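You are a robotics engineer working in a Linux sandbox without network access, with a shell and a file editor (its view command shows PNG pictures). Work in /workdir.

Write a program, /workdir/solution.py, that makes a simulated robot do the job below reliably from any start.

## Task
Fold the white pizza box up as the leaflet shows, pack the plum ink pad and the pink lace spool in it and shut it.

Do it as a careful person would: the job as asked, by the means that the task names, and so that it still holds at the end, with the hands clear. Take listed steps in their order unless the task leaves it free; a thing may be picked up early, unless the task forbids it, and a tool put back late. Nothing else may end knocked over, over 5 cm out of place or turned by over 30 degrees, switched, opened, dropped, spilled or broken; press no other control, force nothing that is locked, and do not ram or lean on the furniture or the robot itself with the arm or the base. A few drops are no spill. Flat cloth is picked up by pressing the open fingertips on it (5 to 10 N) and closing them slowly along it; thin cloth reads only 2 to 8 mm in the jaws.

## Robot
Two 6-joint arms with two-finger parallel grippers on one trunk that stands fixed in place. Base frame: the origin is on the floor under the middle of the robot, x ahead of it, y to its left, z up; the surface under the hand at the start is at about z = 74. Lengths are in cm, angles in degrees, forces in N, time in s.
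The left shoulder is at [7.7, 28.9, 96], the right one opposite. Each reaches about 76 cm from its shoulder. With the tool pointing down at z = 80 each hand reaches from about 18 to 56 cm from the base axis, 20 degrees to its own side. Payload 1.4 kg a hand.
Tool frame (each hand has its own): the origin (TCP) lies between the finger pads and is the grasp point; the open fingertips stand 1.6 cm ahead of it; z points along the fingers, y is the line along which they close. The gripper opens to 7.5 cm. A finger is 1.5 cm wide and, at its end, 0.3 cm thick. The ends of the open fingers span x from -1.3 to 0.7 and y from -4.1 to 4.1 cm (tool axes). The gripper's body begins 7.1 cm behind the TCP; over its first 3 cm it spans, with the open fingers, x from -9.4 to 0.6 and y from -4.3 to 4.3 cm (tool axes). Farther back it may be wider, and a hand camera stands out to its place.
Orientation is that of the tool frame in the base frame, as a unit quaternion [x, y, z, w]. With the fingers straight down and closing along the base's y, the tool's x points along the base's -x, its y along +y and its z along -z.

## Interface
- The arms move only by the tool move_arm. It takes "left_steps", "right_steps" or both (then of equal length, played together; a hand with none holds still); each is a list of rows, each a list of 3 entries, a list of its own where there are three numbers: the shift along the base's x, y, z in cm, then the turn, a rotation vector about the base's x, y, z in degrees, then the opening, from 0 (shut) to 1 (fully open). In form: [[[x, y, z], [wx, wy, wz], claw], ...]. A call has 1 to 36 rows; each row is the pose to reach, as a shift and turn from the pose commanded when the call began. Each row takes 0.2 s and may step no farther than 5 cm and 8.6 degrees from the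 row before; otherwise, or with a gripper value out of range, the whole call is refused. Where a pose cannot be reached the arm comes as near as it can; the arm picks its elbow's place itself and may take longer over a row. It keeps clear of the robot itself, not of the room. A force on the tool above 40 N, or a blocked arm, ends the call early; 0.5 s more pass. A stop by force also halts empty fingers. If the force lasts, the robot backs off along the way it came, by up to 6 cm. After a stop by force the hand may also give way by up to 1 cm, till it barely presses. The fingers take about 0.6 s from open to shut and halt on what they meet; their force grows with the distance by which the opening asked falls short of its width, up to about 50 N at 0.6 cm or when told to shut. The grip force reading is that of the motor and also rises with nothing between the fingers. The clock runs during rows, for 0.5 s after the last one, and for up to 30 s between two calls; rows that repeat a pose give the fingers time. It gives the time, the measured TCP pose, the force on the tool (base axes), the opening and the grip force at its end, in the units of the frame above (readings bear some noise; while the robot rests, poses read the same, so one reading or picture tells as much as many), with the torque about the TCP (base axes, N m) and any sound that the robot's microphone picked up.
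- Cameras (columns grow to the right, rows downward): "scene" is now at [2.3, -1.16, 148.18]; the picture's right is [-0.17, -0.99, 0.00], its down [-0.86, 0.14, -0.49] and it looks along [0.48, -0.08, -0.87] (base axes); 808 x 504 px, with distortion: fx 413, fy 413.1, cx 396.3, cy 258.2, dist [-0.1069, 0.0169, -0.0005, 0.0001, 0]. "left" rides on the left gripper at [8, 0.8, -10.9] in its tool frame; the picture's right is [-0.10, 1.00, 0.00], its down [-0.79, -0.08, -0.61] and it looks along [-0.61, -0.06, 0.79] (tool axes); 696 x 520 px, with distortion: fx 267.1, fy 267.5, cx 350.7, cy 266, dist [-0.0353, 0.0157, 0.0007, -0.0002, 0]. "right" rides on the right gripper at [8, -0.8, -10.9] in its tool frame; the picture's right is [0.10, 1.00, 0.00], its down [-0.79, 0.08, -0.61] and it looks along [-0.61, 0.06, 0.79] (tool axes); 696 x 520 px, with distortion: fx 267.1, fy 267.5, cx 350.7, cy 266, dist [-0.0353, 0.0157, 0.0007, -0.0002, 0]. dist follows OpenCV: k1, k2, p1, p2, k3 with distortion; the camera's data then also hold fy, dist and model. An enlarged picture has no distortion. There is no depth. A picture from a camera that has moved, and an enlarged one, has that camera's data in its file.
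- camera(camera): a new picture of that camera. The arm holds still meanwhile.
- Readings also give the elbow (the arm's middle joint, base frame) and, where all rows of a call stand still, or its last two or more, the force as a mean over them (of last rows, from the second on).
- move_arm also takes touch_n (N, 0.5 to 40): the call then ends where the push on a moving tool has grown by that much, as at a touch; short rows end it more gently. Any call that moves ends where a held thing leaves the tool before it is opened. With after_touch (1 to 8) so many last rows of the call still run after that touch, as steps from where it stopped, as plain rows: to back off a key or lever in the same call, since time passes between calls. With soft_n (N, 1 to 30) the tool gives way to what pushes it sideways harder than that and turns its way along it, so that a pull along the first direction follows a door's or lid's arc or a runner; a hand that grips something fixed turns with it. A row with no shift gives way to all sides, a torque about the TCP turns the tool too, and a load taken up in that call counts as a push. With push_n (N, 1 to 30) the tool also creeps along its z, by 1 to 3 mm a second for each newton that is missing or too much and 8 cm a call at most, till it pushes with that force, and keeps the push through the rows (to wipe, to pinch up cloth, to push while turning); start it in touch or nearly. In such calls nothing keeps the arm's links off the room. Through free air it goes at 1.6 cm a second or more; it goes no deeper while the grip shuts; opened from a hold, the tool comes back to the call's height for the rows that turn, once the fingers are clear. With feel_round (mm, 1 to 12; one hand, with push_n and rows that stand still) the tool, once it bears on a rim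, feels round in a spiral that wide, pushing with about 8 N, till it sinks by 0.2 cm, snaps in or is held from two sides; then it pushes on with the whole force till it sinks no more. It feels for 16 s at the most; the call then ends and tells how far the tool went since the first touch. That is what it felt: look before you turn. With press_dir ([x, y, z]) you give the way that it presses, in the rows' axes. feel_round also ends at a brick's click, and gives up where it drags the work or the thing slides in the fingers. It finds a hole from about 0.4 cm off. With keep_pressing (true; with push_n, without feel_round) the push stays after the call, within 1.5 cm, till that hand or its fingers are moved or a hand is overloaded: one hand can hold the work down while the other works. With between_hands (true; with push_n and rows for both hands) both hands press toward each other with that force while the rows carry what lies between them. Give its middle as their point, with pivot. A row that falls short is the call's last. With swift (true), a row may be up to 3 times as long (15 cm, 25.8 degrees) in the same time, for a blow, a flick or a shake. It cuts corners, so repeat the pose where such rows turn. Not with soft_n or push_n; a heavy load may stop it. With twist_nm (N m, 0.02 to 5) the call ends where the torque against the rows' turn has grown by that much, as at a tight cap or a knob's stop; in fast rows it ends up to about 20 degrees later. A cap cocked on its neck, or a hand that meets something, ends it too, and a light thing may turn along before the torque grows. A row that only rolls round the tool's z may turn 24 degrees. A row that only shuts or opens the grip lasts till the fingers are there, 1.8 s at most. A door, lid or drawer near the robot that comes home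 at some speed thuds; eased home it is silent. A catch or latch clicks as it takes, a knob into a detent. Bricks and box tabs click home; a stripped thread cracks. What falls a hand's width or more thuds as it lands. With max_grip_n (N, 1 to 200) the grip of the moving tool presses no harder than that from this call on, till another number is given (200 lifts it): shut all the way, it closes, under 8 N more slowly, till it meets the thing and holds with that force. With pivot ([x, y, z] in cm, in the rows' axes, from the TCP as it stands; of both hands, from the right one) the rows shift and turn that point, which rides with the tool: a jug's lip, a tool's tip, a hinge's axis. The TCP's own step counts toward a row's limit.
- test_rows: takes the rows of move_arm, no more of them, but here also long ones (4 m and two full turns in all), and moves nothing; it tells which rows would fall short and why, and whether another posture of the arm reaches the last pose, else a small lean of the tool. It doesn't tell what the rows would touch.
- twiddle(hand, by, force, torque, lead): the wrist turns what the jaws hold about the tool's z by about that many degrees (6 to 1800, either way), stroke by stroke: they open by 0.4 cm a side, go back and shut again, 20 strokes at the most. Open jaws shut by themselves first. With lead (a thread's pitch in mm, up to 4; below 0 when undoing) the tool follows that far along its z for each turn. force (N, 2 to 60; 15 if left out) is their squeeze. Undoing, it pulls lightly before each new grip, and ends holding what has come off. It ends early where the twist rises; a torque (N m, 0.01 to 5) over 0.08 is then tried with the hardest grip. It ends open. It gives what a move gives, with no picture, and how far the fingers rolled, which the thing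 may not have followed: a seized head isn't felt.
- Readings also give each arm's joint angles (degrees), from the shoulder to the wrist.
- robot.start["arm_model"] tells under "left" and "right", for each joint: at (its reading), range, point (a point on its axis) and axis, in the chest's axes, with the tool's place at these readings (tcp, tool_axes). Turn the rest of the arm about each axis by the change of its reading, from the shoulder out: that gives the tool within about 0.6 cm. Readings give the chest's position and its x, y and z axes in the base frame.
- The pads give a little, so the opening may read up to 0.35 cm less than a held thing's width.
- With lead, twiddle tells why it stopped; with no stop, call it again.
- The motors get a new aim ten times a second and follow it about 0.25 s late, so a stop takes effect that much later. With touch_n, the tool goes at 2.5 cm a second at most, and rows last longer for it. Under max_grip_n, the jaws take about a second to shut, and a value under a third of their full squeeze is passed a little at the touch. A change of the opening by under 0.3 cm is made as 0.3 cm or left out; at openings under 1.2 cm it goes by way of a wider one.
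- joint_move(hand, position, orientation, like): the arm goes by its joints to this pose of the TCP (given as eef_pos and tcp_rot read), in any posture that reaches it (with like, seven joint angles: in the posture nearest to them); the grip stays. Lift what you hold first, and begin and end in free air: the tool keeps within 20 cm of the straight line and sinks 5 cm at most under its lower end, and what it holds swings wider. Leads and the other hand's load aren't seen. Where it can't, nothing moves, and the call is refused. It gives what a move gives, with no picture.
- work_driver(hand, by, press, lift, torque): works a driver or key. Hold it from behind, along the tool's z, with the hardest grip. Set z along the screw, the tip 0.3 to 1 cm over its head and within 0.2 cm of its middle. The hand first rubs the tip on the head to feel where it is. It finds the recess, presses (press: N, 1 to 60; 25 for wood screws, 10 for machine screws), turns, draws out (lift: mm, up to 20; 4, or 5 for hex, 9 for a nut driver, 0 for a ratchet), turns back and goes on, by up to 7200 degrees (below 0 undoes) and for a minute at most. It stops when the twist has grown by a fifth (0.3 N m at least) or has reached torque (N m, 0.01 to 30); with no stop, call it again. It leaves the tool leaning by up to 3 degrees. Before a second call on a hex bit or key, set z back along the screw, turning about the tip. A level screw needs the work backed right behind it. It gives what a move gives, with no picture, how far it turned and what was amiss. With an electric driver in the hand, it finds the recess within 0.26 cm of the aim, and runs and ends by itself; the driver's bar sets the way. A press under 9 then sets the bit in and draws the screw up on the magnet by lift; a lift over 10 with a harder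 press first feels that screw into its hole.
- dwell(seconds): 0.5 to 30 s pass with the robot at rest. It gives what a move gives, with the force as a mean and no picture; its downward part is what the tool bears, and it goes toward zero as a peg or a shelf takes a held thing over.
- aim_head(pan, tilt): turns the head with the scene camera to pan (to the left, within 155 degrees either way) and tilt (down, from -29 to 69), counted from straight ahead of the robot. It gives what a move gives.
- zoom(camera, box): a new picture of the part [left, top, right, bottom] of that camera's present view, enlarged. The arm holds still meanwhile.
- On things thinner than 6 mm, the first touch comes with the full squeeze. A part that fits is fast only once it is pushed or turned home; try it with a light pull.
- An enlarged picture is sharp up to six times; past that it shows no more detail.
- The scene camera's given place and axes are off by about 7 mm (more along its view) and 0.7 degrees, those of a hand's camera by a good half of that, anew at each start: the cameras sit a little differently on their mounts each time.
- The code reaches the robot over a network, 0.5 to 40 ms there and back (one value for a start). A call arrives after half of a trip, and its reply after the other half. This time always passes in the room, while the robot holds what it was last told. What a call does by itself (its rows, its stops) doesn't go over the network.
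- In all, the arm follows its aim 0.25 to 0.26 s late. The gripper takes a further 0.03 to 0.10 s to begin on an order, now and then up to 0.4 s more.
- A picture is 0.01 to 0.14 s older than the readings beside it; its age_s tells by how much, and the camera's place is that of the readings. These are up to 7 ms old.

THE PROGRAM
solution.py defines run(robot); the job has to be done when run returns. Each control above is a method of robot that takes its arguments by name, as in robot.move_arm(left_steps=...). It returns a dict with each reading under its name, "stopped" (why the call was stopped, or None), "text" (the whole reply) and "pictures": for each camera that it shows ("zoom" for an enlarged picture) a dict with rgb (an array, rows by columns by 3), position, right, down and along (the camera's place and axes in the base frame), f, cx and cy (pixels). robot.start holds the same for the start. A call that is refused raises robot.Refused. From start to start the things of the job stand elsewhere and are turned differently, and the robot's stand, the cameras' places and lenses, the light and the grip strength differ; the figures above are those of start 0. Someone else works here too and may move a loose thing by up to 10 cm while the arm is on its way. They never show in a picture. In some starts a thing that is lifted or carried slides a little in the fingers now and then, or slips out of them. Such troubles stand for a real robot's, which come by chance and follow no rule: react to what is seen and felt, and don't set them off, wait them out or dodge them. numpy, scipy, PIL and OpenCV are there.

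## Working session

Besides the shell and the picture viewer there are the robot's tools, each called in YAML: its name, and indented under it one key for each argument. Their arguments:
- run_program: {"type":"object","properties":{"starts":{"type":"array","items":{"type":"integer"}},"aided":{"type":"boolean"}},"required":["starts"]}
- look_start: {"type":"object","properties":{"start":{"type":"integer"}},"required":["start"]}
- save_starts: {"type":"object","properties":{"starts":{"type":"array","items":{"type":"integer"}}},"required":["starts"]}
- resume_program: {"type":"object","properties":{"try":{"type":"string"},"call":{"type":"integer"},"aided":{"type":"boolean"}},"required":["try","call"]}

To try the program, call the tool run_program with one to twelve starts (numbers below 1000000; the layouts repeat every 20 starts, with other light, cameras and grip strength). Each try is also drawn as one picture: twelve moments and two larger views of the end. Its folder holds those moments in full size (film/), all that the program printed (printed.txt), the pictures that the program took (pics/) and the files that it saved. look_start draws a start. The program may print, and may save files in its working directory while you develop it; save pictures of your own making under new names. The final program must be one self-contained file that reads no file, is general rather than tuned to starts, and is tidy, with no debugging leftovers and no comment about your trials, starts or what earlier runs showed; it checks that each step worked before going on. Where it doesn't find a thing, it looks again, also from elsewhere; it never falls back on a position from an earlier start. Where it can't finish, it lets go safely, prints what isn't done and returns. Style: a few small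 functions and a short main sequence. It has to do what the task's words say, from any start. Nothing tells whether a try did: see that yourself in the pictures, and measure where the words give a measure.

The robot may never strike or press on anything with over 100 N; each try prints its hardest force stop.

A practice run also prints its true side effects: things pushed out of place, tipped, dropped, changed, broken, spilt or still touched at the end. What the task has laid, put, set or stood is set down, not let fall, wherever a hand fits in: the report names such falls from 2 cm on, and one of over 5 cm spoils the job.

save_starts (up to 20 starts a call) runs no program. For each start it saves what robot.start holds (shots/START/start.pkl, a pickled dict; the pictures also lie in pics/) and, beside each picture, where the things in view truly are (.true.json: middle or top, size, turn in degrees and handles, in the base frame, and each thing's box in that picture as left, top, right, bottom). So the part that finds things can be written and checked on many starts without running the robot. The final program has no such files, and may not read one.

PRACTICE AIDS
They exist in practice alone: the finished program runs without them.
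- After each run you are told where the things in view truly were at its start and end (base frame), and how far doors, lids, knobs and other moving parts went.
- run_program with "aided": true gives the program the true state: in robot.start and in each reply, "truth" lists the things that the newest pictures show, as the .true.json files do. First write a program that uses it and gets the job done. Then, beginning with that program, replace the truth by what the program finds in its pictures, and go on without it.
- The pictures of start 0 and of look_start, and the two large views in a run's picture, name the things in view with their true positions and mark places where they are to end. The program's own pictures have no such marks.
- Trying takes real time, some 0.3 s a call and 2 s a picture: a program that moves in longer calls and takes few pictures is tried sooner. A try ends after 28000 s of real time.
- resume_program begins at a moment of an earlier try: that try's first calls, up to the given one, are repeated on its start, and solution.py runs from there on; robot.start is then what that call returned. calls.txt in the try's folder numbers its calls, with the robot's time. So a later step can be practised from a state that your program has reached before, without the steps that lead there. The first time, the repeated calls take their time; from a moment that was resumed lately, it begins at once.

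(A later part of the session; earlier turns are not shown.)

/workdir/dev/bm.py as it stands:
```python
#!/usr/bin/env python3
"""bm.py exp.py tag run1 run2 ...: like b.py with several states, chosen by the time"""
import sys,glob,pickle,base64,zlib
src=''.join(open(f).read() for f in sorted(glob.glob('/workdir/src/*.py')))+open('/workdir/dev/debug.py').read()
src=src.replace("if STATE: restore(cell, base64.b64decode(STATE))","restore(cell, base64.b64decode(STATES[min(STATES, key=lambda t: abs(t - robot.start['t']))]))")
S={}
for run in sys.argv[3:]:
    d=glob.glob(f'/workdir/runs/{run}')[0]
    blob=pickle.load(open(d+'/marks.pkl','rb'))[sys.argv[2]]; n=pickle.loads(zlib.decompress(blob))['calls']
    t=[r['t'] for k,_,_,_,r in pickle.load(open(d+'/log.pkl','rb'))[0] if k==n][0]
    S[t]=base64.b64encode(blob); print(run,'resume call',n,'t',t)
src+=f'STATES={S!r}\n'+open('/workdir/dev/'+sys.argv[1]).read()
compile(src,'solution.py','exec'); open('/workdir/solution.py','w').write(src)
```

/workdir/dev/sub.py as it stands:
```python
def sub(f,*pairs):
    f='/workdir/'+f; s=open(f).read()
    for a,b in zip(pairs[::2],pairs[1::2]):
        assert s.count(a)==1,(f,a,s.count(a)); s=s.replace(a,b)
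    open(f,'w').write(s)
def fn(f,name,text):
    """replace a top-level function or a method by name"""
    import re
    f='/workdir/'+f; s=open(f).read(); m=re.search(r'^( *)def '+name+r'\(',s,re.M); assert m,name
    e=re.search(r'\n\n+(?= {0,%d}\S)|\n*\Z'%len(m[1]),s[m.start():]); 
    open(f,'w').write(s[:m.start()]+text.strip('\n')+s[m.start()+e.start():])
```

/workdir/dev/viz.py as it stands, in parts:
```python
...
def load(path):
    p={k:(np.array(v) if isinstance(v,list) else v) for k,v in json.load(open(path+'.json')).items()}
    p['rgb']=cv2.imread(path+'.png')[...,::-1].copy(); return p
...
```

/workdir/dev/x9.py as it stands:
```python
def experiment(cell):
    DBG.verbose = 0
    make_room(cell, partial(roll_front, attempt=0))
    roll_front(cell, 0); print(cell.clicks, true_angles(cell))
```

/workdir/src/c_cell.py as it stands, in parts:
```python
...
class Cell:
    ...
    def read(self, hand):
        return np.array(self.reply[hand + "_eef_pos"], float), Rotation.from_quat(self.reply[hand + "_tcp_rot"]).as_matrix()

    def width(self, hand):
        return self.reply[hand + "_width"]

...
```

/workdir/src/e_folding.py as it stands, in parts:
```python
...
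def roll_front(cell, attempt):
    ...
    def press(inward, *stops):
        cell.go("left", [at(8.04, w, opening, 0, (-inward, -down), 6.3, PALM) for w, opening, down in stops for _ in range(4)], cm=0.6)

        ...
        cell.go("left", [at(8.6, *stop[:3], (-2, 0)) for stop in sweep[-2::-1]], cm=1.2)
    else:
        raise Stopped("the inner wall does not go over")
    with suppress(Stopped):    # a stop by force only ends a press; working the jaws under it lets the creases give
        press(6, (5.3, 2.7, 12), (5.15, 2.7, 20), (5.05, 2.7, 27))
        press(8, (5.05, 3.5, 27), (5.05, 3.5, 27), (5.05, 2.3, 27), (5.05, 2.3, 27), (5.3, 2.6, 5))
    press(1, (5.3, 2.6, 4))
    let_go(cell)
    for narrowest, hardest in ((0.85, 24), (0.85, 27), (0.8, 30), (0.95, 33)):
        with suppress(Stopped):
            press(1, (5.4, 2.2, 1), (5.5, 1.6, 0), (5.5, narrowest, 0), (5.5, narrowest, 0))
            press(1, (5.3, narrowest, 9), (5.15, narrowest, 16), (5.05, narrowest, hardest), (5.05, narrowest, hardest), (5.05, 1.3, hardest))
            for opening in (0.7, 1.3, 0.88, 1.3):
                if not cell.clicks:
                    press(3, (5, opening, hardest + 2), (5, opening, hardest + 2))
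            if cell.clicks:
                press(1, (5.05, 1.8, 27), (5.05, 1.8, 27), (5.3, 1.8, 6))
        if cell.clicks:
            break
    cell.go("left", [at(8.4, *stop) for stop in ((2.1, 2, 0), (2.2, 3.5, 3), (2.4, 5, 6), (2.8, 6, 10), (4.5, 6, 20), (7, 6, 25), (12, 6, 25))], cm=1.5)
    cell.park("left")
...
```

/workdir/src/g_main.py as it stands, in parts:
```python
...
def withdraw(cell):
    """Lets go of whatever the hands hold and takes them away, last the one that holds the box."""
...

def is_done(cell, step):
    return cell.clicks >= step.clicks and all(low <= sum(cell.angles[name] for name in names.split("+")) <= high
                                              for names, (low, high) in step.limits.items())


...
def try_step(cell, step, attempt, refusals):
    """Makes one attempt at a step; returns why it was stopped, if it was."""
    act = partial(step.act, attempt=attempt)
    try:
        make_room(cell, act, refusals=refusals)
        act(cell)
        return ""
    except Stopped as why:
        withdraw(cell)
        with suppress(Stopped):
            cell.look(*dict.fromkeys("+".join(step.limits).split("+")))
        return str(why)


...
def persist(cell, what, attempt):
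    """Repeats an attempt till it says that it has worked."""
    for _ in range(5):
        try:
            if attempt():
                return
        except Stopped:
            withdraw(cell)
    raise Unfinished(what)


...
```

```bash
cd /workdir && python3 - <<'EOF'
import pickle,glob,numpy as np
NAMES=("front wall","wall top","inner wall")
rows=[]
for d in sorted(glob.glob('runs/119*')):
    log,_=pickle.load(open(d+'/log.pkl','rb'))
    for n,control,where,aim,r in log:
        if where.startswith('press<roll') and control=='move_arm':
            t=r.get('truth') or []; T={x['name'].replace('white pizza box ',''):x for x in (t['things'] if isinstance(t,dict) else t)}
            print(n,f"F{np.linalg.norm(r['left_wrist_force']):.0f} w{r['left_width']:.2f} g{r['left_grip_force']:.0f}",'/'.join(f"{T[k]['now']:.1f}" for k in NAMES if k in T), np.round(r['left_eef_pos'],2), np.round(r['left_joint angles'],1), (r['stopped'] or '')[:50])
EOF
```

```text
321 F2 w2.65 g3 88.5/92.9/59.1 [35.37 10.04 77.52] [24.1 57.3  0.  75.7 66.7 76.2 31.8] stopped in row 3 (left hand): the held thing left 
322 F26 w2.65 g3 90.5/97.2/55.8 [35.28  9.71 76.74] [24.3 58.   0.  76.4 64.7 75.2 31.2] 
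323 F12 w2.41 g9 90.6/97.1/59.1 [35.33  9.78 77.1 ] [24.3 57.3  0.  76.7 64.7 75.2 30. ] 
324 F5 w2.55 g3 90.5/97.1/57.1 [35.31  9.91 77.21] [24.2 57.7  0.  75.9 66.1 75.9 32.2] 
329 F5 w1.17 g22 89.4/70.7/103.6 [35.53 10.03 77.62] [23.2 56.2  0.  77.6 64.8 74.3 32.1] 
330 F25 w1.39 g0 89.6/70.1/105.2 [35.25  9.97 77.02] [23.4 57.3  0.  77.5 64.5 74.3 32.3] 
331 F27 w1.09 g25 89.5/70.2/105.5 [35.26  9.97 76.97] [23.4 57.4  0.  77.5 64.4 74.1 31.9] 
332 F28 w1.36 g0 89.6/71.0/104.7 [35.2   9.91 77.01] [23.4 57.3  0.  77.6 64.3 73.9 32. ] 
333 F25 w1.10 g10 89.5/70.3/105.4 [35.16  9.95 77.03] [23.3 57.2  0.  77.8 64.2 73.7 31.5] 
334 F26 w1.39 g0 90.0/69.7/105.9 [35.23  9.93 77.05] [23.3 57.3  0.  77.5 64.4 73.8 31.6] 
335 F6 w0.99 g11 89.8/69.7/108.1 [35.55  9.93 77.72] [23.3 56.4  0.  77.  65.4 74.5 32.5] 
336 F27 w1.28 g0 89.8/69.9/108.1 [34.83 10.02 77.25] [23.2 57.5  0.  77.4 65.9 73.5 32.8] 
337 F28 w0.97 g20 89.8/69.9/108.2 [34.74 10.01 77.12] [23.  57.4  0.  78.1 65.  72.7 31.7] 
338 F29 w1.26 g0 89.8/70.4/107.6 [34.82  9.74 77.07] [23.4 57.5  0.  77.8 64.8 72.7 31.9] 
339 F29 w1.04 g7 89.8/69.9/108.0 [34.84  9.74 77.11] [23.3 57.3  0.  78.  64.5 72.5 31.5] 
340 F28 w1.29 g0 89.8/69.9/107.9 [34.87  9.77 77.13] [23.3 57.4  0.  77.8 64.8 72.7 31.8] 
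341 F4 w1.00 g9 89.8/69.7/108.2 [35.37  9.99 77.65] [23.3 56.5  0.  77.3 65.4 74.4 32.6] 
342 F28 w1.28 g0 90.3/69.1/108.9 [34.83 10.05 76.97] [23.3 57.4  0.  78.1 64.8 73.7 32.6] 
343 F30 w0.95 g31 89.8/69.8/108.3 [34.83 10.05 76.96] [23.1 57.2  0.  78.5 64.3 73.2 31.8] 
344 F30 w1.22 g0 90.5/68.8/109.3 [34.77 10.02 76.94] [23.3 57.7  0.  77.8 65.1 73.3 32. ] 
345 F30 w1.00 g8 89.8/69.8/108.3 [34.77 10.06 76.92] [23.1 57.7  0.  78.  64.9 73.1 31.8] 
346 F29 w1.28 g0 90.5/69.4/108.6 [34.76 10.02 76.86] [23.2 57.4  0.  78.3 64.5 73.3 31.9] 
347 F4 w1.02 g5 89.8/69.7/108.1 [35.43 10.06 77.68] [23.3 56.2  0.  77.5 65.1 74.7 32.7] 
348 F29 w1.31 g0 89.8/70.2/107.6 [34.91 10.13 76.72] [23.3 57.7  0.  78.  64.5 74.  32.2] 
349 F30 w0.99 g19 89.8/69.9/108.0 [34.89 10.08 76.69] [23.1 57.4  0.  78.6 63.8 73.4 31.5] 
350 F31 w1.26 g0 90.5/69.5/108.3 [34.86 10.01 76.62] [23.2 57.7  0.  78.3 63.9 73.4 31.6] 
351 F29 w1.02 g7 89.8/70.0/107.8 [34.93 10.05 76.72] [23.2 57.7  0.  78.  64.2 73.4 31.5] 
352 F31 w1.29 g0 90.1/70.0/107.6 [34.86 10.03 76.73] [23.3 58.   0.  77.6 64.8 73.5 31.7] 
```

```bash
cd /workdir && python3 - <<'EOF'
exec(open('/workdir/dev/sub.py').read())
sub('src/e_folding.py', '''    for narrowest, hardest in ((0.85, 24), (0.85, 27), (0.8, 30), (0.95, 33)):
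        with suppress(Stopped):
            press(1, (5.4, 2.2, 1), (5.5, 1.6, 0), (5.5, narrowest, 0), (5.5, narrowest, 0))
            press(1, (5.3, narrowest, 9), (5.15, narrowest, 16), (5.05, narrowest, hardest), (5.05, narrowest, hardest), (5.05, 1.3, hardest))
''', '''    for hardest in (24, 27, 30, 33):
        with suppress(Stopped):
            press(1, (5.4, 2.2, 1), (5.5, 1.6, 0), (5.5, 0.85, 0), (5.5, 0.85, 0))
            gap = 0.85 if cell.width("left") < 0.92 else 0.3    # squeeze harder if the tabs stick on the floor short of their slots
            press(1, (5.5, gap, 0), (5.5, gap, 0), (5.3, gap, 9), (5.15, gap, 16), (5.05, gap, hardest), (5.05, gap, hardest), (5.05, 1.3, hardest))
''')
EOF
python3 dev/bm.py x9.py "raise the front wall" 098_start40 098_start50 098_start52
cat > dev/lockg.py <<'EOF'
import pickle,glob,sys,numpy as np
NAMES=("front wall","wall top","inner wall")
for d in sorted(sum((glob.glob(f'/workdir/runs/{p}*') for p in sys.argv[1:]),[])):
    log,_=pickle.load(open(d+'/log.pkl','rb')); out=[]
    for n,control,where,aim,r in log:
        if where.startswith('press<roll') and control=='move_arm':
            t=r.get('truth') or []; T={x['name'].replace('white pizza box ',''):x for x in (t['things'] if isinstance(t,dict) else t)}
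            out.append(f"F{np.linalg.norm(r['left_wrist_force']):.0f}w{r['left_width']:.2f}g{r['left_grip_force']:.0f}:"+'/'.join(f"{T[k]['now']:.1f}" for k in NAMES[1:] if k in T)+('*' if 'click' in r['text'] else '')+('!' if r['stopped'] else ''))
    print(d[-11:],' '.join(out[:40]))
EOF
```

```text
098_start40 resume call 311 t 750.8
098_start50 resume call 364 t 895.3
098_start52 resume call 300 t 717.4
```

resume_program:
  try: "098_start52"
  call: 300
  aided: true

```text
start 52: the program ran to its end; ended at 823 s after 37 calls; force stops 0; side effects: none; picture: runs/120_start52/film.png
truly, at the start (base frame, cm): white pizza box middle [43.2, 2.0, 74.1], turned -172.0 degrees; plum ink pad middle [53.0, 27.7, 74.8], turned -77.0 degrees; white pizza box inside top [43.2, 1.9, 74.3], turned -172.0 degrees; pink lace spool middle [51.9, -35.7, 74.9], turned -102.0 degrees; white pizza box right back ear middle [33.7, -9.7, 74.1], turned to 0.0 degrees (shut 90.0, open 0.0); white pizza box right lid wing middle [36.1, -19.6, 74.1], turned to 0.0 degrees (shut 90.0, open 0.0); white pizza box right side middle [32.2, 0.5, 74.1], turned to 0.0 degrees (shut 90.0, open 0.0); white pizza box back wall middle [44.7, -8.2, 74.1], turned to -0.0 degrees (shut 90.0, open 0.0); white pizza box lid middle [46.0, -17.9, 74.1], turned to 0.0 degrees (shut 90.0, open 0.0); white pizza box lid flap middle [47.4, -27.1, 74.1], turned to 0.0 degrees (shut 90.0, open 0.0); white pizza box right front ear middle [30.8, 10.9, 74.1], turned to -0.0 degrees (shut 90.0, open 0.0); white pizza box left lid wing middle [56.0, -16.8, 74.1], turned to 0.0 degrees (shut 90.0, open 0.0); white pizza box left back ear middle [55.6, -6.6, 74.1], turned to 0.0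 degrees (shut 90.0, open 0.0); white pizza box front wall middle [41.7, 12.3, 74.1], turned to -0.0 degrees (shut 90.0, open 0.0); white pizza box left side middle [54.2, 3.6, 74.1], turned to 0.0 degrees (shut 90.0, open 0.0); white pizza box wall top middle [41.4, 15.0, 74.1], turned to -0.0 degrees (shut 90.0, open 0.0)
truly, at the end (base frame, cm): white pizza box middle [41.2, 3.9, 74.2], turned -171.0 degrees; plum ink pad middle [47.5, 44.0, 74.8], turned -91.0 degrees; white pizza box inside top [41.3, 3.7, 74.3], turned -171.0 degrees; pink lace spool middle [51.9, -35.7, 74.9], turned -102.0 degrees; white pizza box lid flap middle [45.8, -25.3, 74.2], turned to 0.0 degrees (shut 90.0, open 0.0); white pizza box right lid wing middle [34.5, -17.9, 74.2], turned to 1.3 degrees (shut 90.0, open 0.0); white pizza box lid middle [44.3, -16.0, 74.1], turned to 0.0 degrees (shut 90.0, open 0.0); white pizza box wall top middle [40.1, 11.4, 79.0], turned to 89.0 degrees (shut 90.0, open 0.0); white pizza box front wall middle [40.0, 11.7, 76.6], turned to 89.4 degrees (shut 90.0, open 0.0); white pizza box right front ear middle [34.5, 10.5, 76.5], turned to 89.6 degrees (shut 90.0, open 0.0); white pizza box inner wall middle [40.1, 11.0, 76.6], turned to 90.1 degrees (shut 90.0, open 0.0); white pizza box right back ear middle [36.6, -4.6, 76.5], turned to 89.2 degrees (shut 90.0, open 0.0); pink t-shirt middle [66.5, 50.7, 76.2], its own corners (two of the hem, then the upper outer ends) [[68.8, 45.6, 74.3], [65.9, 51.1, 74.2], [72.7, 53.9, 74.1], [55.0, 46.3, 74.1]], the middle of its top edge [63.0, 55.2, 74.2], 22% lying open; white pizza box left lid wing middle [54.3, -14.8, 74.2], turned to 1.3 degrees (shut 90.0, open 0.0); white pizza box back wall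 middle [42.8, -6.4, 74.1], turned to -0.0 degrees (shut 90.0, open 0.0)
truly, parts that move: white pizza box right back ear turns from 90 (shut) to 0 (open) degrees: 0 at the start, 0 to 89.5 on the way, 89.2 at the end; white pizza box right lid wing turns from 90 (shut) to 0 (open) degrees: 0 at the start, 0 to 1.3 on the way, 1.3 at the end; white pizza box right side turns from 90 (shut) to 0 (open) degrees: 0 at the start, 0 to 91.8 on the way, 91.4 at the end; white pizza box back wall turns from 90 (shut) to 0 (open) degrees: -0 at the start, -0.5 to 0.3 on the way, -0 at the end; white pizza box lid turns from 90 (shut) to 0 (open) degrees: 0 at the start, -0.2 to 0 on the way, 0 at the end; white pizza box lid flap turns from 90 (shut) to 0 (open) degrees: 0 at the start, 0 to 0 on the way, 0 at the end; white pizza box right front ear turns from 90 (shut) to 0 (open) degrees: -0 at the start, -0 to 106.6 on the way, 89.6 at the end; white pizza box left lid wing turns from 90 (shut) to 0 (open) degrees: 0 at the start, 0 to 1.3 on the way, 1.3 at the end
2 {'far front ear': 89.6, 'near front ear': 89.6, 'near back ear': 89.2, 'front': 89.4, 'top': 89.0, 'inner': 90.1, 'back': -0.0, 'lid': 0.0, 'flap': 0.0, 'far wing': 1.3, 'near wing': 1.3}
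calls 337 real 142s
```

resume_program:
  try: "098_start50"
  call: 364
  aided: true

```text
start 50: the program ran to its end; ended at 1012 s after 42 calls; force stops 0; side effects: none; picture: runs/121_start50/film.png
truly, at the start (base frame, cm): white pizza box middle [28.1, 0.2, 74.1], turned -177.0 degrees; plum ink pad middle [35.9, 26.4, 74.8], turned -66.0 degrees; white pizza box inside top [28.1, 0.0, 74.3], turned -177.0 degrees; pink lace spool middle [32.1, -37.6, 74.9], turned -82.0 degrees; white pizza box front wall middle [27.6, 10.5, 74.1], turned to -0.0 degrees (shut 90.0, open 0.0); white pizza box wall top middle [27.4, 13.2, 74.1], turned to -0.0 degrees (shut 90.0, open 0.0); white pizza box left front ear middle [38.6, 11.2, 74.1], turned to -0.0 degrees (shut 90.0, open 0.0); white pizza box inner wall middle [27.3, 15.9, 74.1], turned to 0.0 degrees (shut 90.0, open 0.0); white pizza box left side middle [39.2, 0.7, 74.1], turned to 0.0 degrees (shut 90.0, open 0.0); white pizza box back wall middle [28.7, -10.2, 74.1], turned to -0.0 degrees (shut 90.0, open 0.0); white pizza box lid middle [29.2, -19.9, 74.1], turned to 0.0 degrees (shut 90.0, open 0.0); white pizza box right front ear middle [16.5, 10.1, 74.1], turned to -0.0 degrees (shut 90.0, open 0.0); white pizza box left back ear middle [39.7, -9.5, 74.1], turned to 0.0 degrees (shut 90.0, open 0.0); white pizza box left lid wing middle [39.2, -19.7, 74.1], turned to 0.0 degrees (shut 90.0, open 0.0); white pizza box right side middle [17.1, -0.4, 74.1], turned to 0.0 degrees (shut 90.0, open 0.0); white pizza box right back ear middle [17.6, -10.7, 74.1], turned to 0.0 degrees (shut 90.0, open 0.0)
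truly, at the end (base frame, cm): white pizza box middle [36.5, 6.0, 74.2], turned 176.0 degrees; plum ink pad middle [34.8, 44.1, 74.8], turned 90.0 degrees; white pizza box inside top [36.5, 5.8, 74.3], turned 176.0 degrees; pink lace spool middle [32.1, -37.6, 74.9], turned -82.0 degrees; white pizza box lid flap middle [34.6, -23.4, 74.2], turned to 0.1 degrees (shut 90.0, open 0.0); pink t-shirt middle [51.5, 50.7, 76.2], its own corners (two of the hem, then the upper outer ends) [[53.8, 45.6, 74.3], [50.9, 51.1, 74.2], [57.7, 53.9, 74.1], [40.0, 46.3, 74.1]], the middle of its top edge [48.0, 55.2, 74.2], 22% lying open; white pizza box wall top middle [37.0, 13.6, 79.0], turned to 88.7 degrees (shut 90.0, open 0.0); white pizza box right front ear middle [31.4, 14.0, 76.5], turned to 89.6 degrees (shut 90.0, open 0.0); white pizza box lid middle [35.2, -14.1, 74.2], turned to -0.3 degrees (shut 90.0, open 0.0); white pizza box right lid wing middle [25.2, -13.7, 74.2], turned to 1.2 degrees (shut 90.0, open 0.0); white pizza box front wall middle [37.1, 13.9, 76.6], turned to 89.4 degrees (shut 90.0, open 0.0); white pizza box inner wall middle [37.0, 13.2, 76.6], turned to 90.4 degrees (shut 90.0, open 0.0); white pizza box left lid wing middle [45.2, -15.0, 74.2], turned to 0.1 degrees (shut 90.0, open 0.0); white pizza box right side middle [28.0, 6.6, 76.6], turned to 91.6 degrees (shut 90.0, open 0.0); white pizza box back wall middle [35.9, -4.3, 74.2], turned to 0.2 degrees (shut 90.0, open 0.0); white pizza box right back ear middle [30.2, -1.2, 76.5], turned to 89.5 degrees (shut 90.0, open 0.0)
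truly, parts that move: white pizza box front wall turns from 90 (shut) to 0 (open) degrees: -0 at the start, -0 to 90.7 on the way, 89.4 at the end; white pizza box wall top turns from 90 (shut) to 0 (open) degrees: -0 at the start, -0 to 88.7 on the way, 88.7 at the end; white pizza box left front ear turns from 90 (shut) to 0 (open) degrees: -0 at the start, -0 to 94.9 on the way, 89.6 at the end; white pizza box inner wall turns from 90 (shut) to 0 (open) degrees: 0 at the start, 0 to 113.5 on the way, 90.4 at the end; white pizza box left side turns from 90 (shut) to 0 (open) degrees: 0 at the start, 0 to 91.8 on the way, 91.6 at the end; white pizza box back wall turns from 90 (shut) to 0 (open) degrees: -0 at the start, -1.1 to 0.5 on the way, 0.2 at the end; white pizza box lid turns from 90 (shut) to 0 (open) degrees: 0 at the start, -0.6 to 0.1 on the way, -0.3 at the end; white pizza box right front ear turns from 90 (shut) to 0 (open) degrees: -0 at the start, -0 to 94.9 on the way, 89.6 at the end
2 {'near': 91.6, 'far front ear': 89.6, 'near front ear': 89.6, 'front': 89.4, 'top': 88.7, 'inner': 90.4, 'back': 0.2, 'lid': -0.3, 'flap': 0.1, 'far wing': 0.1, 'near wing': 1.2}
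calls 406 real 165s
```

```bash
cd /workdir && python3 dev/lockg.py 120 121
```

```text
120_start52 F3w2.65g2:70.1/84.1! F30w2.69g4:72.1/80.4 F7w2.57g6:87.6/66.5 F5w2.52g3:87.1/67.8 F1w1.55g0:70.0/107.3! F5w0.88g24:69.8/110.2 F23w1.28g0:88.2/91.0* F2w1.77g0:89.0/90.1
121_start50 F22w2.58g5:69.9/83.0 F3w2.30g2:73.0/85.0! F11w2.54g6:70.6/82.6 F8w2.50g3:70.2/83.6 F3w1.61g2:69.3/97.5! F3w0.85g43:69.4/110.6! F1w0.85g43:69.4/110.7 F19w1.39g7:73.3/98.3 F20w0.91g30:69.8/110.3 F23w1.27g0:69.7/108.7 F25w0.97g24:69.5/109.0 F22w1.25g0:69.7/108.7 F2w0.88g21:66.3/113.5 F22w1.25g0:69.3/107.9 F25w0.88g24:69.7/110.3 F24w1.24g0:71.1/107.6 F2w0.86g51:82.7/97.9*! F26w0.86g51:82.7/97.8 F3w1.87g0:88.7/90.4
```

```bash
cd /workdir && python3 - <<'EOF'
exec(open('/workdir/dev/sub.py').read())
sub('src/g_main.py', '''def is_done(cell, step):''', '''def break_off(cell, what, why):
    print(f"Broke off an attempt to {what}: {why}")
    withdraw(cell)


def is_done(cell, step):''',
'''    except Stopped as why:
        withdraw(cell)
        with suppress''', '''    except Stopped as why:
        break_off(cell, step.what, why)
        with suppress''',
'''        except Stopped:
            withdraw(cell)
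    raise''', '''        except Stopped as why:
            break_off(cell, what, why)
    raise''')
EOF
cat src/*.py > solution.py && python3 -c "import ast;ast.parse(open('solution.py').read())" && python3 -m pyflakes solution.py 2>&1 | head; cp -r src bak/src_122
```

```text
python3.13: No module named pyflakes
```

run_program:
  starts: [243,247,249,251,253,254]

```text
start 243: the program ran to its end; ended at 1092 s after 415 calls; force stops 0; side effects: none; picture: runs/122_start243/film.png
truly, at the start (base frame, cm): white pizza box middle [33.2, -2.0, 74.1], turned -173.0 degrees; plum ink pad middle [32.8, 25.6, 74.8], turned -114.0 degrees; white pizza box inside top [33.2, -2.2, 74.3], turned -173.0 degrees; pink lace spool middle [30.4, -40.6, 74.9], turned -97.0 degrees; white pizza box lid middle [35.7, -22.0, 74.1], turned to 0.0 degrees (shut 90.0, open 0.0); white pizza box back wall middle [34.5, -12.2, 74.1], turned to -0.0 degrees (shut 90.0, open 0.0); white pizza box right lid wing middle [25.8, -23.5, 74.1], turned to 0.0 degrees (shut 90.0, open 0.0); white pizza box lid flap middle [36.8, -31.2, 74.1], turned to 0.0 degrees (shut 90.0, open 0.0); white pizza box left lid wing middle [45.7, -21.0, 74.1], turned to 0.0 degrees (shut 90.0, open 0.0); white pizza box right back ear middle [23.5, -13.6, 74.1], turned to 0.0 degrees (shut 90.0, open 0.0); white pizza box left back ear middle [45.4, -10.8, 74.1], turned to 0.0 degrees (shut 90.0, open 0.0); white pizza box front wall middle [31.9, 8.3, 74.1], turned to -0.0 degrees (shut 90.0, open 0.0); white pizza box right front ear middle [20.9, 7.0, 74.1], turned to -0.0 degrees (shut 90.0, open 0.0); white pizza box wall top middle [31.6, 11.0, 74.1], turned to -0.0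 degrees (shut 90.0, open 0.0); white pizza box inner wall middle [31.2, 13.6, 74.1], turned to 0.0 degrees (shut 90.0, open 0.0); white pizza box right side middle [22.2, -3.4, 74.1], turned to 0.0 degrees (shut 90.0, open 0.0)
truly, at the end (base frame, cm): white pizza box middle [43.2, 5.3, 74.1], turned -178.0 degrees; plum ink pad middle [45.7, 7.6, 75.1], turned -87.0 degrees; pink t-shirt middle [51.5, 45.7, 76.2], its own corners (two of the hem, then the upper outer ends) [[53.8, 40.6, 74.3], [50.9, 46.1, 74.2], [57.7, 48.9, 74.1], [40.0, 41.3, 74.1]], the middle of its top edge [48.0, 50.2, 74.2], 22% lying open; white pizza box wall top middle [42.9, 12.9, 79.0], turned to 89.3 degrees (shut 90.0, open 0.0); white pizza box front wall middle [42.9, 13.3, 76.6], turned to 89.4 degrees (shut 90.0, open 0.0); white pizza box inner wall middle [42.9, 12.6, 76.6], turned to 90.2 degrees (shut 90.0, open 0.0); white pizza box lid flap middle [43.0, 12.1, 76.3], turned to 84.3 degrees (shut 90.0, open 0.0); white pizza box right side middle [34.6, 5.0, 76.6], turned to 90.2 degrees (shut 90.0, open 0.0); white pizza box right lid wing middle [35.2, 4.5, 76.8], turned to 92.6 degrees (shut 90.0, open 0.0); white pizza box lid middle [43.3, 4.6, 78.6], turned to 95.0 degrees (shut 90.0, open 0.0)
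truly, parts that move: white pizza box lid turns from 90 (shut) to 0 (open) degrees: 0 at the start, -0.9 to 95 on the way, 95 at the end; white pizza box back wall turns from 90 (shut) to 0 (open) degrees: -0 at the start, -1.4 to 90.5 on the way, 87.6 at the end; white pizza box right lid wing turns from 90 (shut) to 0 (open) degrees: 0 at the start, 0 to 155.6 on the way, 92.6 at the end; white pizza box lid flap turns from 90 (shut) to 0 (open) degrees: 0 at the start, -10.1 to 107.6 on the way, 84.3 at the end; white pizza box left lid wing turns from 90 (shut) to 0 (open) degrees: 0 at the start, 0 to 153.5 on the way, 91.4 at the end; white pizza box right back ear turns from 90 (shut) to 0 (open) degrees: 0 at the start, -48.9 to 152 on the way, 90.1 at the end; white pizza box left back ear turns from 90 (shut) to 0 (open) degrees: 0 at the start, -74.5 to 152.5 on the way, 90.1 at the end; white pizza box front wall turns from 90 (shut) to 0 (open) degrees: -0 at the start, -1.9 to 91.4 on the way, 89.4 at the end

start 247: the program ran to its end; ended at 1122 s after 428 calls; force stops 0; side effects: none; picture: runs/122_start247/film.png
truly, at the start (base frame, cm): white pizza box middle [38.0, 9.7, 74.1], turned -169.0 degrees; plum ink pad middle [40.6, 36.3, 74.8], turned -80.0 degrees; white pizza box inside top [38.1, 9.6, 74.3], turned -169.0 degrees; pink lace spool middle [37.5, -29.3, 74.9], turned -93.0 degrees; white pizza box right back ear middle [29.1, -2.5, 74.1], turned to 0.0 degrees (shut 90.0, open 0.0); white pizza box right lid wing middle [32.1, -12.2, 74.1], turned to 0.0 degrees (shut 90.0, open 0.0); white pizza box right side middle [27.2, 7.6, 74.1], turned to 0.0 degrees (shut 90.0, open 0.0); white pizza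 box back wall middle [40.0, -0.4, 74.1], turned to -0.0 degrees (shut 90.0, open 0.0); white pizza box lid middle [41.9, -10.0, 74.1], turned to 0.0 degrees (shut 90.0, open 0.0); pink t-shirt middle [56.5, 55.7, 76.2], its own corners (two of the hem, then the upper outer ends) [[58.8, 50.6, 74.3], [55.9, 56.1, 74.2], [62.7, 58.9, 74.1], [45.0, 51.3, 74.1]], the middle of its top edge [53.0, 60.2, 74.2], 22% lying open; white pizza box lid flap middle [43.7, -19.2, 74.1], turned to 0.0 degrees (shut 90.0, open 0.0); white pizza box right front ear middle [25.2, 17.9, 74.1], turned to -0.0 degrees (shut 90.0, open 0.0); white pizza box left back ear middle [50.8, 1.8, 74.1], turned to 0.0 degrees (shut 90.0, open 0.0); white pizza box left lid wing middle [51.8, -8.4, 74.1], turned to 0.0 degrees (shut 90.0, open 0.0); white pizza box front wall middle [36.0, 19.9, 74.1], turned to -0.0 degrees (shut 90.0, open 0.0); white pizza box left side middle [48.9, 11.8, 74.1], turned to 0.0 degrees (shut 90.0, open 0.0)
truly, at the end (base frame, cm): white pizza box middle [41.3, 6.7, 74.1], turned -177.0 degrees; plum ink pad middle [43.8, 8.9, 75.1], turned -87.0 degrees; white pizza box wall top middle [41.0, 14.3, 79.0], turned to 85.6 degrees (shut 90.0, open 0.0); white pizza box front wall middle [40.9, 14.6, 76.6], turned to 89.4 degrees (shut 90.0, open 0.0); white pizza box inner wall middle [41.0, 13.9, 76.6], turned to 93.6 degrees (shut 90.0, open 0.0); pink t-shirt middle [56.5, 55.7, 76.2], its own corners (two of the hem, then the upper outer ends) [[58.8, 50.6, 74.3], [55.9, 56.1, 74.2], [62.7, 58.9, 74.1], [45.0, 51.3, 74.1]], the middle of its top edge [53.0, 60.2, 74.2], 22% lying open; white pizza box lid flap middle [41.0, 13.5, 76.3], turned to 84.7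 degrees (shut 90.0, open 0.0); white pizza box right side middle [32.7, 6.3, 76.6], turned to 91.5 degrees (shut 90.0, open 0.0); white pizza box right lid wing middle [33.2, 5.8, 76.8], turned to 92.5 degrees (shut 90.0, open 0.0); white pizza box lid middle [41.3, 6.0, 78.6], turned to 95.0 degrees (shut 90.0, open 0.0); white pizza box left side middle [49.9, 7.1, 76.6], turned to 91.5 degrees (shut 90.0, open 0.0); white pizza box left lid wing middle [49.5, 6.6, 76.8], turned to 91.7 degrees (shut 90.0, open 0.0)
truly, parts that move: white pizza box right back ear turns from 90 (shut) to 0 (open) degrees: 0 at the start, -69.4 to 152.1 on the way, 90 at the end; white pizza box right lid wing turns from 90 (shut) to 0 (open) degrees: 0 at the start, 0 to 155.3 on the way, 92.5 at the end; white pizza box right side turns from 90 (shut) to 0 (open) degrees: 0 at the start, 0 to 158 on the way, 91.5 at the end; white pizza box back wall turns from 90 (shut) to 0 (open) degrees: -0 at the start, -1.4 to 90.6 on the way, 87.5 at the end; white pizza box lid turns from 90 (shut) to 0 (open) degrees: 0 at the start, -0.8 to 95 on the way, 95 at the end; white pizza box lid flap turns from 90 (shut) to 0 (open) degrees: 0 at the start, -9.4 to 111 on the way, 84.7 at the end; white pizza box right front ear turns from 90 (shut) to 0 (open) degrees: -0 at the start, -69.5 to 152.6 on the way, 89.6 at the end; white pizza box left back ear turns from 90 (shut) to 0 (open) degrees: 0 at the start, -72.4 to 152.5 on the way, 90 at the end

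start 249: the program ran to its end; ended at 1172 s after 440 calls; force stops 0; side effects: none; picture: runs/122_start249/film.png
truly, at the start (base frame, cm): white pizza box middle [36.6, -6.5, 74.1], turned 176.0 degrees; plum ink pad middle [40.8, 20.9, 74.8], turned -128.0 degrees; white pizza box inside top [36.6, -6.6, 74.3], turned 176.0 degrees; pink lace spool middle [47.3, -43.4, 74.9], turned -82.0 degrees; white pizza box inner wall middle [37.8, 9.2, 74.1], turned to 0.0 degrees (shut 90.0, open 0.0); white pizza box wall top middle [37.6, 6.6, 74.1], turned to -0.0 degrees (shut 90.0, open 0.0); white pizza box front wall middle [37.4, 3.8, 74.1], turned to -0.0 degrees (shut 90.0, open 0.0); white pizza box right front ear middle [26.4, 4.8, 74.1], turned to -0.0 degrees (shut 90.0, open 0.0); white pizza box right side middle [25.6, -5.6, 74.1], turned to 0.0 degrees (shut 90.0, open 0.0); white pizza box lid middle [35.1, -26.5, 74.1], turned to 0.0 degrees (shut 90.0, open 0.0); white pizza box left front ear middle [48.4, 3.2, 74.1], turned to -0.0 degrees (shut 90.0, open 0.0); white pizza box right lid wing middle [25.1, -26.1, 74.1], turned to 0.0 degrees (shut 90.0, open 0.0); white pizza box lid flap middle [34.4, -35.9, 74.1], turned to 0.0 degrees (shut 90.0, open 0.0); white pizza box back wall middle [35.8, -16.8, 74.1], turned to -0.0 degrees (shut 90.0, open 0.0); white pizza box left lid wing middle [45.1, -27.6, 74.1], turned to 0.0 degrees (shut 90.0, open 0.0); white pizza box right back ear middle [24.8, -15.9, 74.1], turned to 0.0 degrees (shut 90.0, open 0.0)
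truly, at the end (base frame, cm): white pizza box middle [42.8, 6.9, 74.1], turned -179.0 degrees; plum ink pad middle [45.3, 9.0, 75.1], turned -88.0 degrees; white pizza box wall top middle [42.6, 14.5, 79.0], turned to 87.3 degrees (shut 90.0, open 0.0); white pizza box front wall middle [42.6, 14.8, 76.6], turned to 89.4 degrees (shut 90.0, open 0.0); white pizza box inner wall middle [42.6, 14.1, 76.6], turned to 91.8 degrees (shut 90.0, open 0.0); pink t-shirt middle [61.5, 45.7, 76.2], its own corners (two of the hem, then the upper outer ends) [[63.8, 40.6, 74.3], [60.9, 46.1, 74.2], [67.7, 48.9, 74.1], [50.0, 41.3, 74.1]], the middle of its top edge [58.0, 50.2, 74.2], 22% lying open; white pizza box lid flap middle [42.6, 13.6, 76.3], turned to 84.7 degrees (shut 90.0, open 0.0); white pizza box right side middle [34.2, 6.7, 76.6], turned to 91.2 degrees (shut 90.0, open 0.0); white pizza box right lid wing middle [34.7, 6.2, 76.8], turned to 92.5 degrees (shut 90.0, open 0.0); white pizza box lid middle [42.8, 6.2, 78.6], turned to 95.0 degrees (shut 90.0, open 0.0)
truly, parts that move: white pizza box inner wall turns from 90 (shut) to 0 (open) degrees: 0 at the start, 0 to 109.9 on the way, 91.8 at the end; white pizza box wall top turns from 90 (shut) to 0 (open) degrees: -0 at the start, -0.1 to 90.2 on the way, 87.3 at the end; white pizza box front wall turns from 90 (shut) to 0 (open) degrees: -0 at the start, -0.4 to 91.4 on the way, 89.4 at the end; white pizza box right front ear turns from 90 (shut) to 0 (open) degrees: -0 at the start, -60.3 to 152.6 on the way, 89.6 at the end; white pizza box right side turns from 90 (shut) to 0 (open) degrees: 0 at the start, 0 to 155.1 on the way, 91.2 at the end; white pizza box lid turns from 90 (shut) to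 0 (open) degrees: 0 at the start, -1.7 to 95 on the way, 95 at the end; white pizza box left front ear turns from 90 (shut) to 0 (open) degrees: -0 at the start, -72.8 to 152.4 on the way, 89.6 at the end; white pizza box right lid wing turns from 90 (shut) to 0 (open) degrees: 0 at the start, 0 to 155.2 on the way, 92.5 at the end

start 251: the program ran to its end; ended at 1230 s after 478 calls; force stops 0; side effects: none; picture: runs/122_start251/film.png
truly, at the start (base frame, cm): white pizza box middle [42.2, 14.0, 74.1], turned 170.0 degrees; plum ink pad middle [40.7, 41.0, 74.8], turned -79.0 degrees; white pizza box inside top [42.2, 13.8, 74.3], turned 170.0 degrees; pink lace spool middle [40.3, -29.6, 74.9], turned -73.0 degrees; white pizza box right lid wing middle [28.8, -4.4, 74.1], turned to 0.0 degrees (shut 90.0, open 0.0); white pizza box right back ear middle [29.6, 5.8, 74.1], turned to 0.0 degrees (shut 90.0, open 0.0); white pizza box lid middle [38.7, -5.8, 74.1], turned to 0.0 degrees (shut 90.0, open 0.0); white pizza box lid flap middle [37.0, -15.0, 74.1], turned to 0.0 degrees (shut 90.0, open 0.0); white pizza box back wall middle [40.4, 3.8, 74.1], turned to -0.0 degrees (shut 90.0, open 0.0); white pizza box right side middle [31.3, 15.9, 74.1], turned to 0.0 degrees (shut 90.0, open 0.0); white pizza box left lid wing middle [48.5, -7.9, 74.1], turned to 0.0 degrees (shut 90.0, open 0.0); white pizza box right front ear middle [33.2, 26.3, 74.1], turned to -0.0 degrees (shut 90.0, open 0.0); white pizza box left back ear middle [51.3, 1.9, 74.1], turned to 0.0 degrees (shut 90.0, open 0.0); white pizza box front wall middle [44.1, 24.2, 74.1], turned to -0.0 degrees (shut 90.0, open 0.0); white pizza box wall top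 middle [44.5, 26.9, 74.1], turned to -0.0 degrees (shut 90.0, open 0.0); white pizza box inner wall middle [45.0, 29.5, 74.1], turned to 0.0 degrees (shut 90.0, open 0.0)
truly, at the end (base frame, cm): white pizza box middle [43.1, 8.8, 74.1], turned -176.0 degrees; plum ink pad middle [45.5, 11.2, 75.1], turned -86.0 degrees; white pizza box wall top middle [42.6, 16.4, 79.0], turned to 89.0 degrees (shut 90.0, open 0.0); white pizza box front wall middle [42.5, 16.7, 76.6], turned to 89.5 degrees (shut 90.0, open 0.0); white pizza box inner wall middle [42.6, 16.1, 76.6], turned to 91.6 degrees (shut 90.0, open 0.0); white pizza box lid flap middle [42.6, 15.6, 76.3], turned to 83.1 degrees (shut 90.0, open 0.0); white pizza box right side middle [34.5, 8.2, 76.6], turned to 90.3 degrees (shut 90.0, open 0.0); white pizza box right lid wing middle [35.0, 7.8, 76.8], turned to 92.4 degrees (shut 90.0, open 0.0); white pizza box lid middle [43.1, 8.1, 78.6], turned to 95.0 degrees (shut 90.0, open 0.0); pink t-shirt middle [61.5, 60.7, 76.2], its own corners (two of the hem, then the upper outer ends) [[63.8, 55.7, 74.3], [60.9, 61.1, 74.2], [67.7, 64.0, 74.1], [50.0, 56.3, 74.1]], the middle of its top edge [58.0, 65.3, 74.2], 22% lying open; white pizza box left side middle [51.7, 9.4, 76.6], turned to 90.4 degrees (shut 90.0, open 0.0); white pizza box left lid wing middle [51.2, 8.9, 76.8], turned to 91.5 degrees (shut 90.0, open 0.0)
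truly, parts that move: white pizza box right lid wing turns from 90 (shut) to 0 (open) degrees: 0 at the start, 0 to 155.2 on the way, 92.4 at the end; white pizza box right back ear turns from 90 (shut) to 0 (open) degrees: 0 at the start, -49.5 to 151.9 on the way, 90.1 at the end; white pizza box lid turns from 90 (shut) to 0 (open) degrees: 0 at the start, -1.5 to 95 on the way, 95 at the end; white pizza box lid flap turns from 90 (shut) to 0 (open) degrees: 0 at the start, -7.1 to 106.5 on the way, 83.1 at the end; white pizza box back wall turns from 90 (shut) to 0 (open) degrees: -0 at the start, -2.8 to 90.5 on the way, 87.6 at the end; white pizza box right side turns from 90 (shut) to 0 (open) degrees: 0 at the start, 0 to 151.9 on the way, 90.3 at the end; white pizza box left lid wing turns from 90 (shut) to 0 (open) degrees: 0 at the start, 0 to 153.6 on the way, 91.5 at the end; white pizza box right front ear turns from 90 (shut) to 0 (open) degrees: -0 at the start, -49.5 to 152.4 on the way, 89.6 at the end

start 253: the program ran to its end; ended at 1146 s after 445 calls; force stops 0; side effects: none; picture: runs/122_start253/film.png
truly, at the start (base frame, cm): white pizza box middle [42.5, -7.5, 74.1], turned -163.0 degrees; plum ink pad middle [46.6, 20.8, 74.8], turned -114.0 degrees; white pizza box inside top [42.6, -7.7, 74.3], turned -163.0 degrees; pink lace spool middle [49.4, -49.7, 74.9], turned -99.0 degrees; white pizza box right front ear middle [29.0, -0.6, 74.1], turned to -0.0 degrees (shut 90.0, open 0.0); white pizza box inner wall middle [38.0, 7.6, 74.1], turned to 0.0 degrees (shut 90.0, open 0.0); white pizza box wall top middle [38.8, 5.0, 74.1], turned to -0.0 degrees (shut 90.0, open 0.0); white pizza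 box front wall middle [39.6, 2.4, 74.1], turned to -0.0 degrees (shut 90.0, open 0.0); white pizza box right back ear middle [34.9, -20.5, 74.1], turned to 0.0 degrees (shut 90.0, open 0.0); white pizza box right side middle [31.9, -10.7, 74.1], turned to 0.0 degrees (shut 90.0, open 0.0); white pizza box right lid wing middle [38.8, -29.9, 74.1], turned to 0.0 degrees (shut 90.0, open 0.0); white pizza box back wall middle [45.5, -17.4, 74.1], turned to -0.0 degrees (shut 90.0, open 0.0); white pizza box lid middle [48.3, -26.8, 74.1], turned to 0.0 degrees (shut 90.0, open 0.0); white pizza box left front ear middle [50.1, 5.7, 74.1], turned to -0.0 degrees (shut 90.0, open 0.0); white pizza box lid flap middle [51.0, -35.7, 74.1], turned to 0.0 degrees (shut 90.0, open 0.0); white pizza box left side middle [53.2, -4.3, 74.1], turned to 0.0 degrees (shut 90.0, open 0.0)
truly, at the end (base frame, cm): white pizza box middle [44.4, 5.2, 74.1], turned -178.0 degrees; plum ink pad middle [46.8, 7.5, 75.1], turned -88.0 degrees; white pizza box wall top middle [44.1, 12.8, 79.0], turned to 90.0 degrees (shut 90.0, open 0.0); white pizza box front wall middle [44.0, 13.1, 76.6], turned to 89.5 degrees (shut 90.0, open 0.0); white pizza box inner wall middle [44.1, 12.4, 76.6], turned to 90.6 degrees (shut 90.0, open 0.0); white pizza box lid flap middle [44.1, 12.0, 76.3], turned to 83.1 degrees (shut 90.0, open 0.0); white pizza box right side middle [35.8, 4.8, 76.6], turned to 91.5 degrees (shut 90.0, open 0.0); pink t-shirt middle [66.5, 40.7, 76.2], its own corners (two of the hem, then the upper outer ends) [[68.8, 35.6, 74.3], [65.9, 41.1, 74.2], [72.7, 43.9, 74.1], [55.0, 36.3, 74.1]], the middle of its top edge [63.0, 45.2, 74.2], 22% lying open; white pizza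 box right lid wing middle [36.2, 4.4, 76.8], turned to 92.0 degrees (shut 90.0, open 0.0); white pizza box lid middle [44.4, 4.5, 78.6], turned to 95.0 degrees (shut 90.0, open 0.0)
truly, parts that move: white pizza box right front ear turns from 90 (shut) to 0 (open) degrees: -0 at the start, -72.8 to 152.1 on the way, 89.6 at the end; white pizza box inner wall turns from 90 (shut) to 0 (open) degrees: 0 at the start, 0 to 109.9 on the way, 90.6 at the end; white pizza box wall top turns from 90 (shut) to 0 (open) degrees: -0 at the start, -0.1 to 98.3 on the way, 90 at the end; white pizza box front wall turns from 90 (shut) to 0 (open) degrees: -0 at the start, -2.4 to 91.2 on the way, 89.5 at the end; white pizza box right back ear turns from 90 (shut) to 0 (open) degrees: 0 at the start, -72.7 to 152.4 on the way, 90.1 at the end; white pizza box right side turns from 90 (shut) to 0 (open) degrees: 0 at the start, 0 to 159 on the way, 91.5 at the end; white pizza box right lid wing turns from 90 (shut) to 0 (open) degrees: 0 at the start, 0 to 155.8 on the way, 92 at the end; white pizza box back wall turns from 90 (shut) to 0 (open) degrees: -0 at the start, -1.3 to 90.6 on the way, 87.5 at the end

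start 254: the program ran to its end; ended at 1253 s after 493 calls; force stops 0; side effects: none; picture: runs/122_start254/film.png
truly, at the start (base frame, cm): white pizza box middle [27.3, 3.4, 74.1], turned -162.0 degrees; plum ink pad middle [31.9, 35.3, 74.8], turned -51.0 degrees; white pizza box inside top [27.4, 3.3, 74.3], turned -162.0 degrees; pink lace spool middle [35.6, -35.7, 74.9], turned -87.0 degrees; white pizza box wall top middle [23.3, 15.8, 74.1], turned to -0.0 degrees (shut 90.0, open 0.0); white pizza box front wall middle [24.1, 13.2, 74.1], turned to -0.0 degrees (shut 90.0, open 0.0); white pizza box inner wall middle [22.4, 18.4, 74.1], turned to 0.0 degrees (shut 90.0, open 0.0); white pizza box left front ear middle [34.6, 16.8, 74.1], turned to -0.0 degrees (shut 90.0, open 0.0); white pizza box back wall middle [30.5, -6.4, 74.1], turned to -0.0 degrees (shut 90.0, open 0.0); white pizza box right back ear middle [20.0, -9.8, 74.1], turned to 0.0 degrees (shut 90.0, open 0.0); white pizza box right side middle [16.8, 0.0, 74.1], turned to 0.0 degrees (shut 90.0, open 0.0); white pizza box lid middle [33.5, -15.7, 74.1], turned to 0.0 degrees (shut 90.0, open 0.0); white pizza box left side middle [37.8, 6.8, 74.1], turned to 0.0 degrees (shut 90.0, open 0.0); white pizza box right lid wing middle [24.1, -19.1, 74.1], turned to 0.0 degrees (shut 90.0, open 0.0); white pizza box left back ear middle [41.0, -2.9, 74.1], turned to 0.0 degrees (shut 90.0, open 0.0); white pizza box right front ear middle [13.5, 10.0, 74.1], turned to -0.0 degrees (shut 90.0, open 0.0)
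truly, at the end (base frame, cm): white pizza box middle [43.0, 6.7, 74.1], turned -179.0 degrees; plum ink pad middle [45.7, 8.9, 75.1], turned -89.0 degrees; pink t-shirt middle [51.5, 55.7, 76.2], its own corners (two of the hem, then the upper outer ends) [[53.8, 50.7, 74.3], [50.9, 56.1, 74.2], [57.7, 59.0, 74.1], [40.0, 51.3, 74.1]], the middle of its top edge [48.0, 60.3, 74.2], 22% lying open; white pizza box wall top middle [42.9, 14.3, 79.0], turned to 88.0 degrees (shut 90.0, open 0.0); white pizza box front wall middle [42.9, 14.6, 76.6], turned to 89.4 degrees (shut 90.0, open 0.0); white pizza box inner wall middle [42.9, 13.9, 76.6], turned to 91.2 degrees (shut 90.0, open 0.0); white pizza box lid flap middle [42.9, 13.4, 76.3], turned to 84.7 degrees (shut 90.0, open 0.0); white pizza box right side middle [34.4, 6.6, 76.6], turned to 91.3 degrees (shut 90.0, open 0.0); white pizza box right lid wing middle [34.9, 6.1, 76.8], turned to 92.7 degrees (shut 90.0, open 0.0); white pizza box lid middle [43.0, 6.0, 78.6], turned to 95.0 degrees (shut 90.0, open 0.0); white pizza box left side middle [51.6, 6.8, 76.6], turned to 91.4 degrees (shut 90.0, open 0.0); white pizza box left lid wing middle [51.1, 6.3, 76.8], turned to 91.7 degrees (shut 90.0, open 0.0)
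truly, parts that move: white pizza box wall top turns from 90 (shut) to 0 (open) degrees: -0 at the start, -0.1 to 89.7 on the way, 88 at the end; white pizza box front wall turns from 90 (shut) to 0 (open) degrees: -0 at the start, -1.7 to 91.5 on the way, 89.4 at the end; white pizza box inner wall turns from 90 (shut) to 0 (open) degrees: 0 at the start, 0 to 109.1 on the way, 91.2 at the end; white pizza box left front ear turns from 90 (shut) to 0 (open) degrees: -0 at the start, -75.1 to 152.5 on the way, 89.6 at the end; white pizza box back wall turns from 90 (shut) to 0 (open) degrees: -0 at the start, -1.3 to 90.6 on the way, 87.5 at the end; white pizza box right back ear turns from 90 (shut) to 0 (open) degrees: 0 at the start, -55.3 to 152 on the way, 90.1 at the end; white pizza box right side turns from 90 (shut) to 0 (open) degrees: 0 at the start, 0 to 153.6 on the way, 91.3 at the end; white pizza box lid turns from 90 (shut) to 0 (open) degrees: 0 at the start, -1 to 95 on the way, 95 at the end
```

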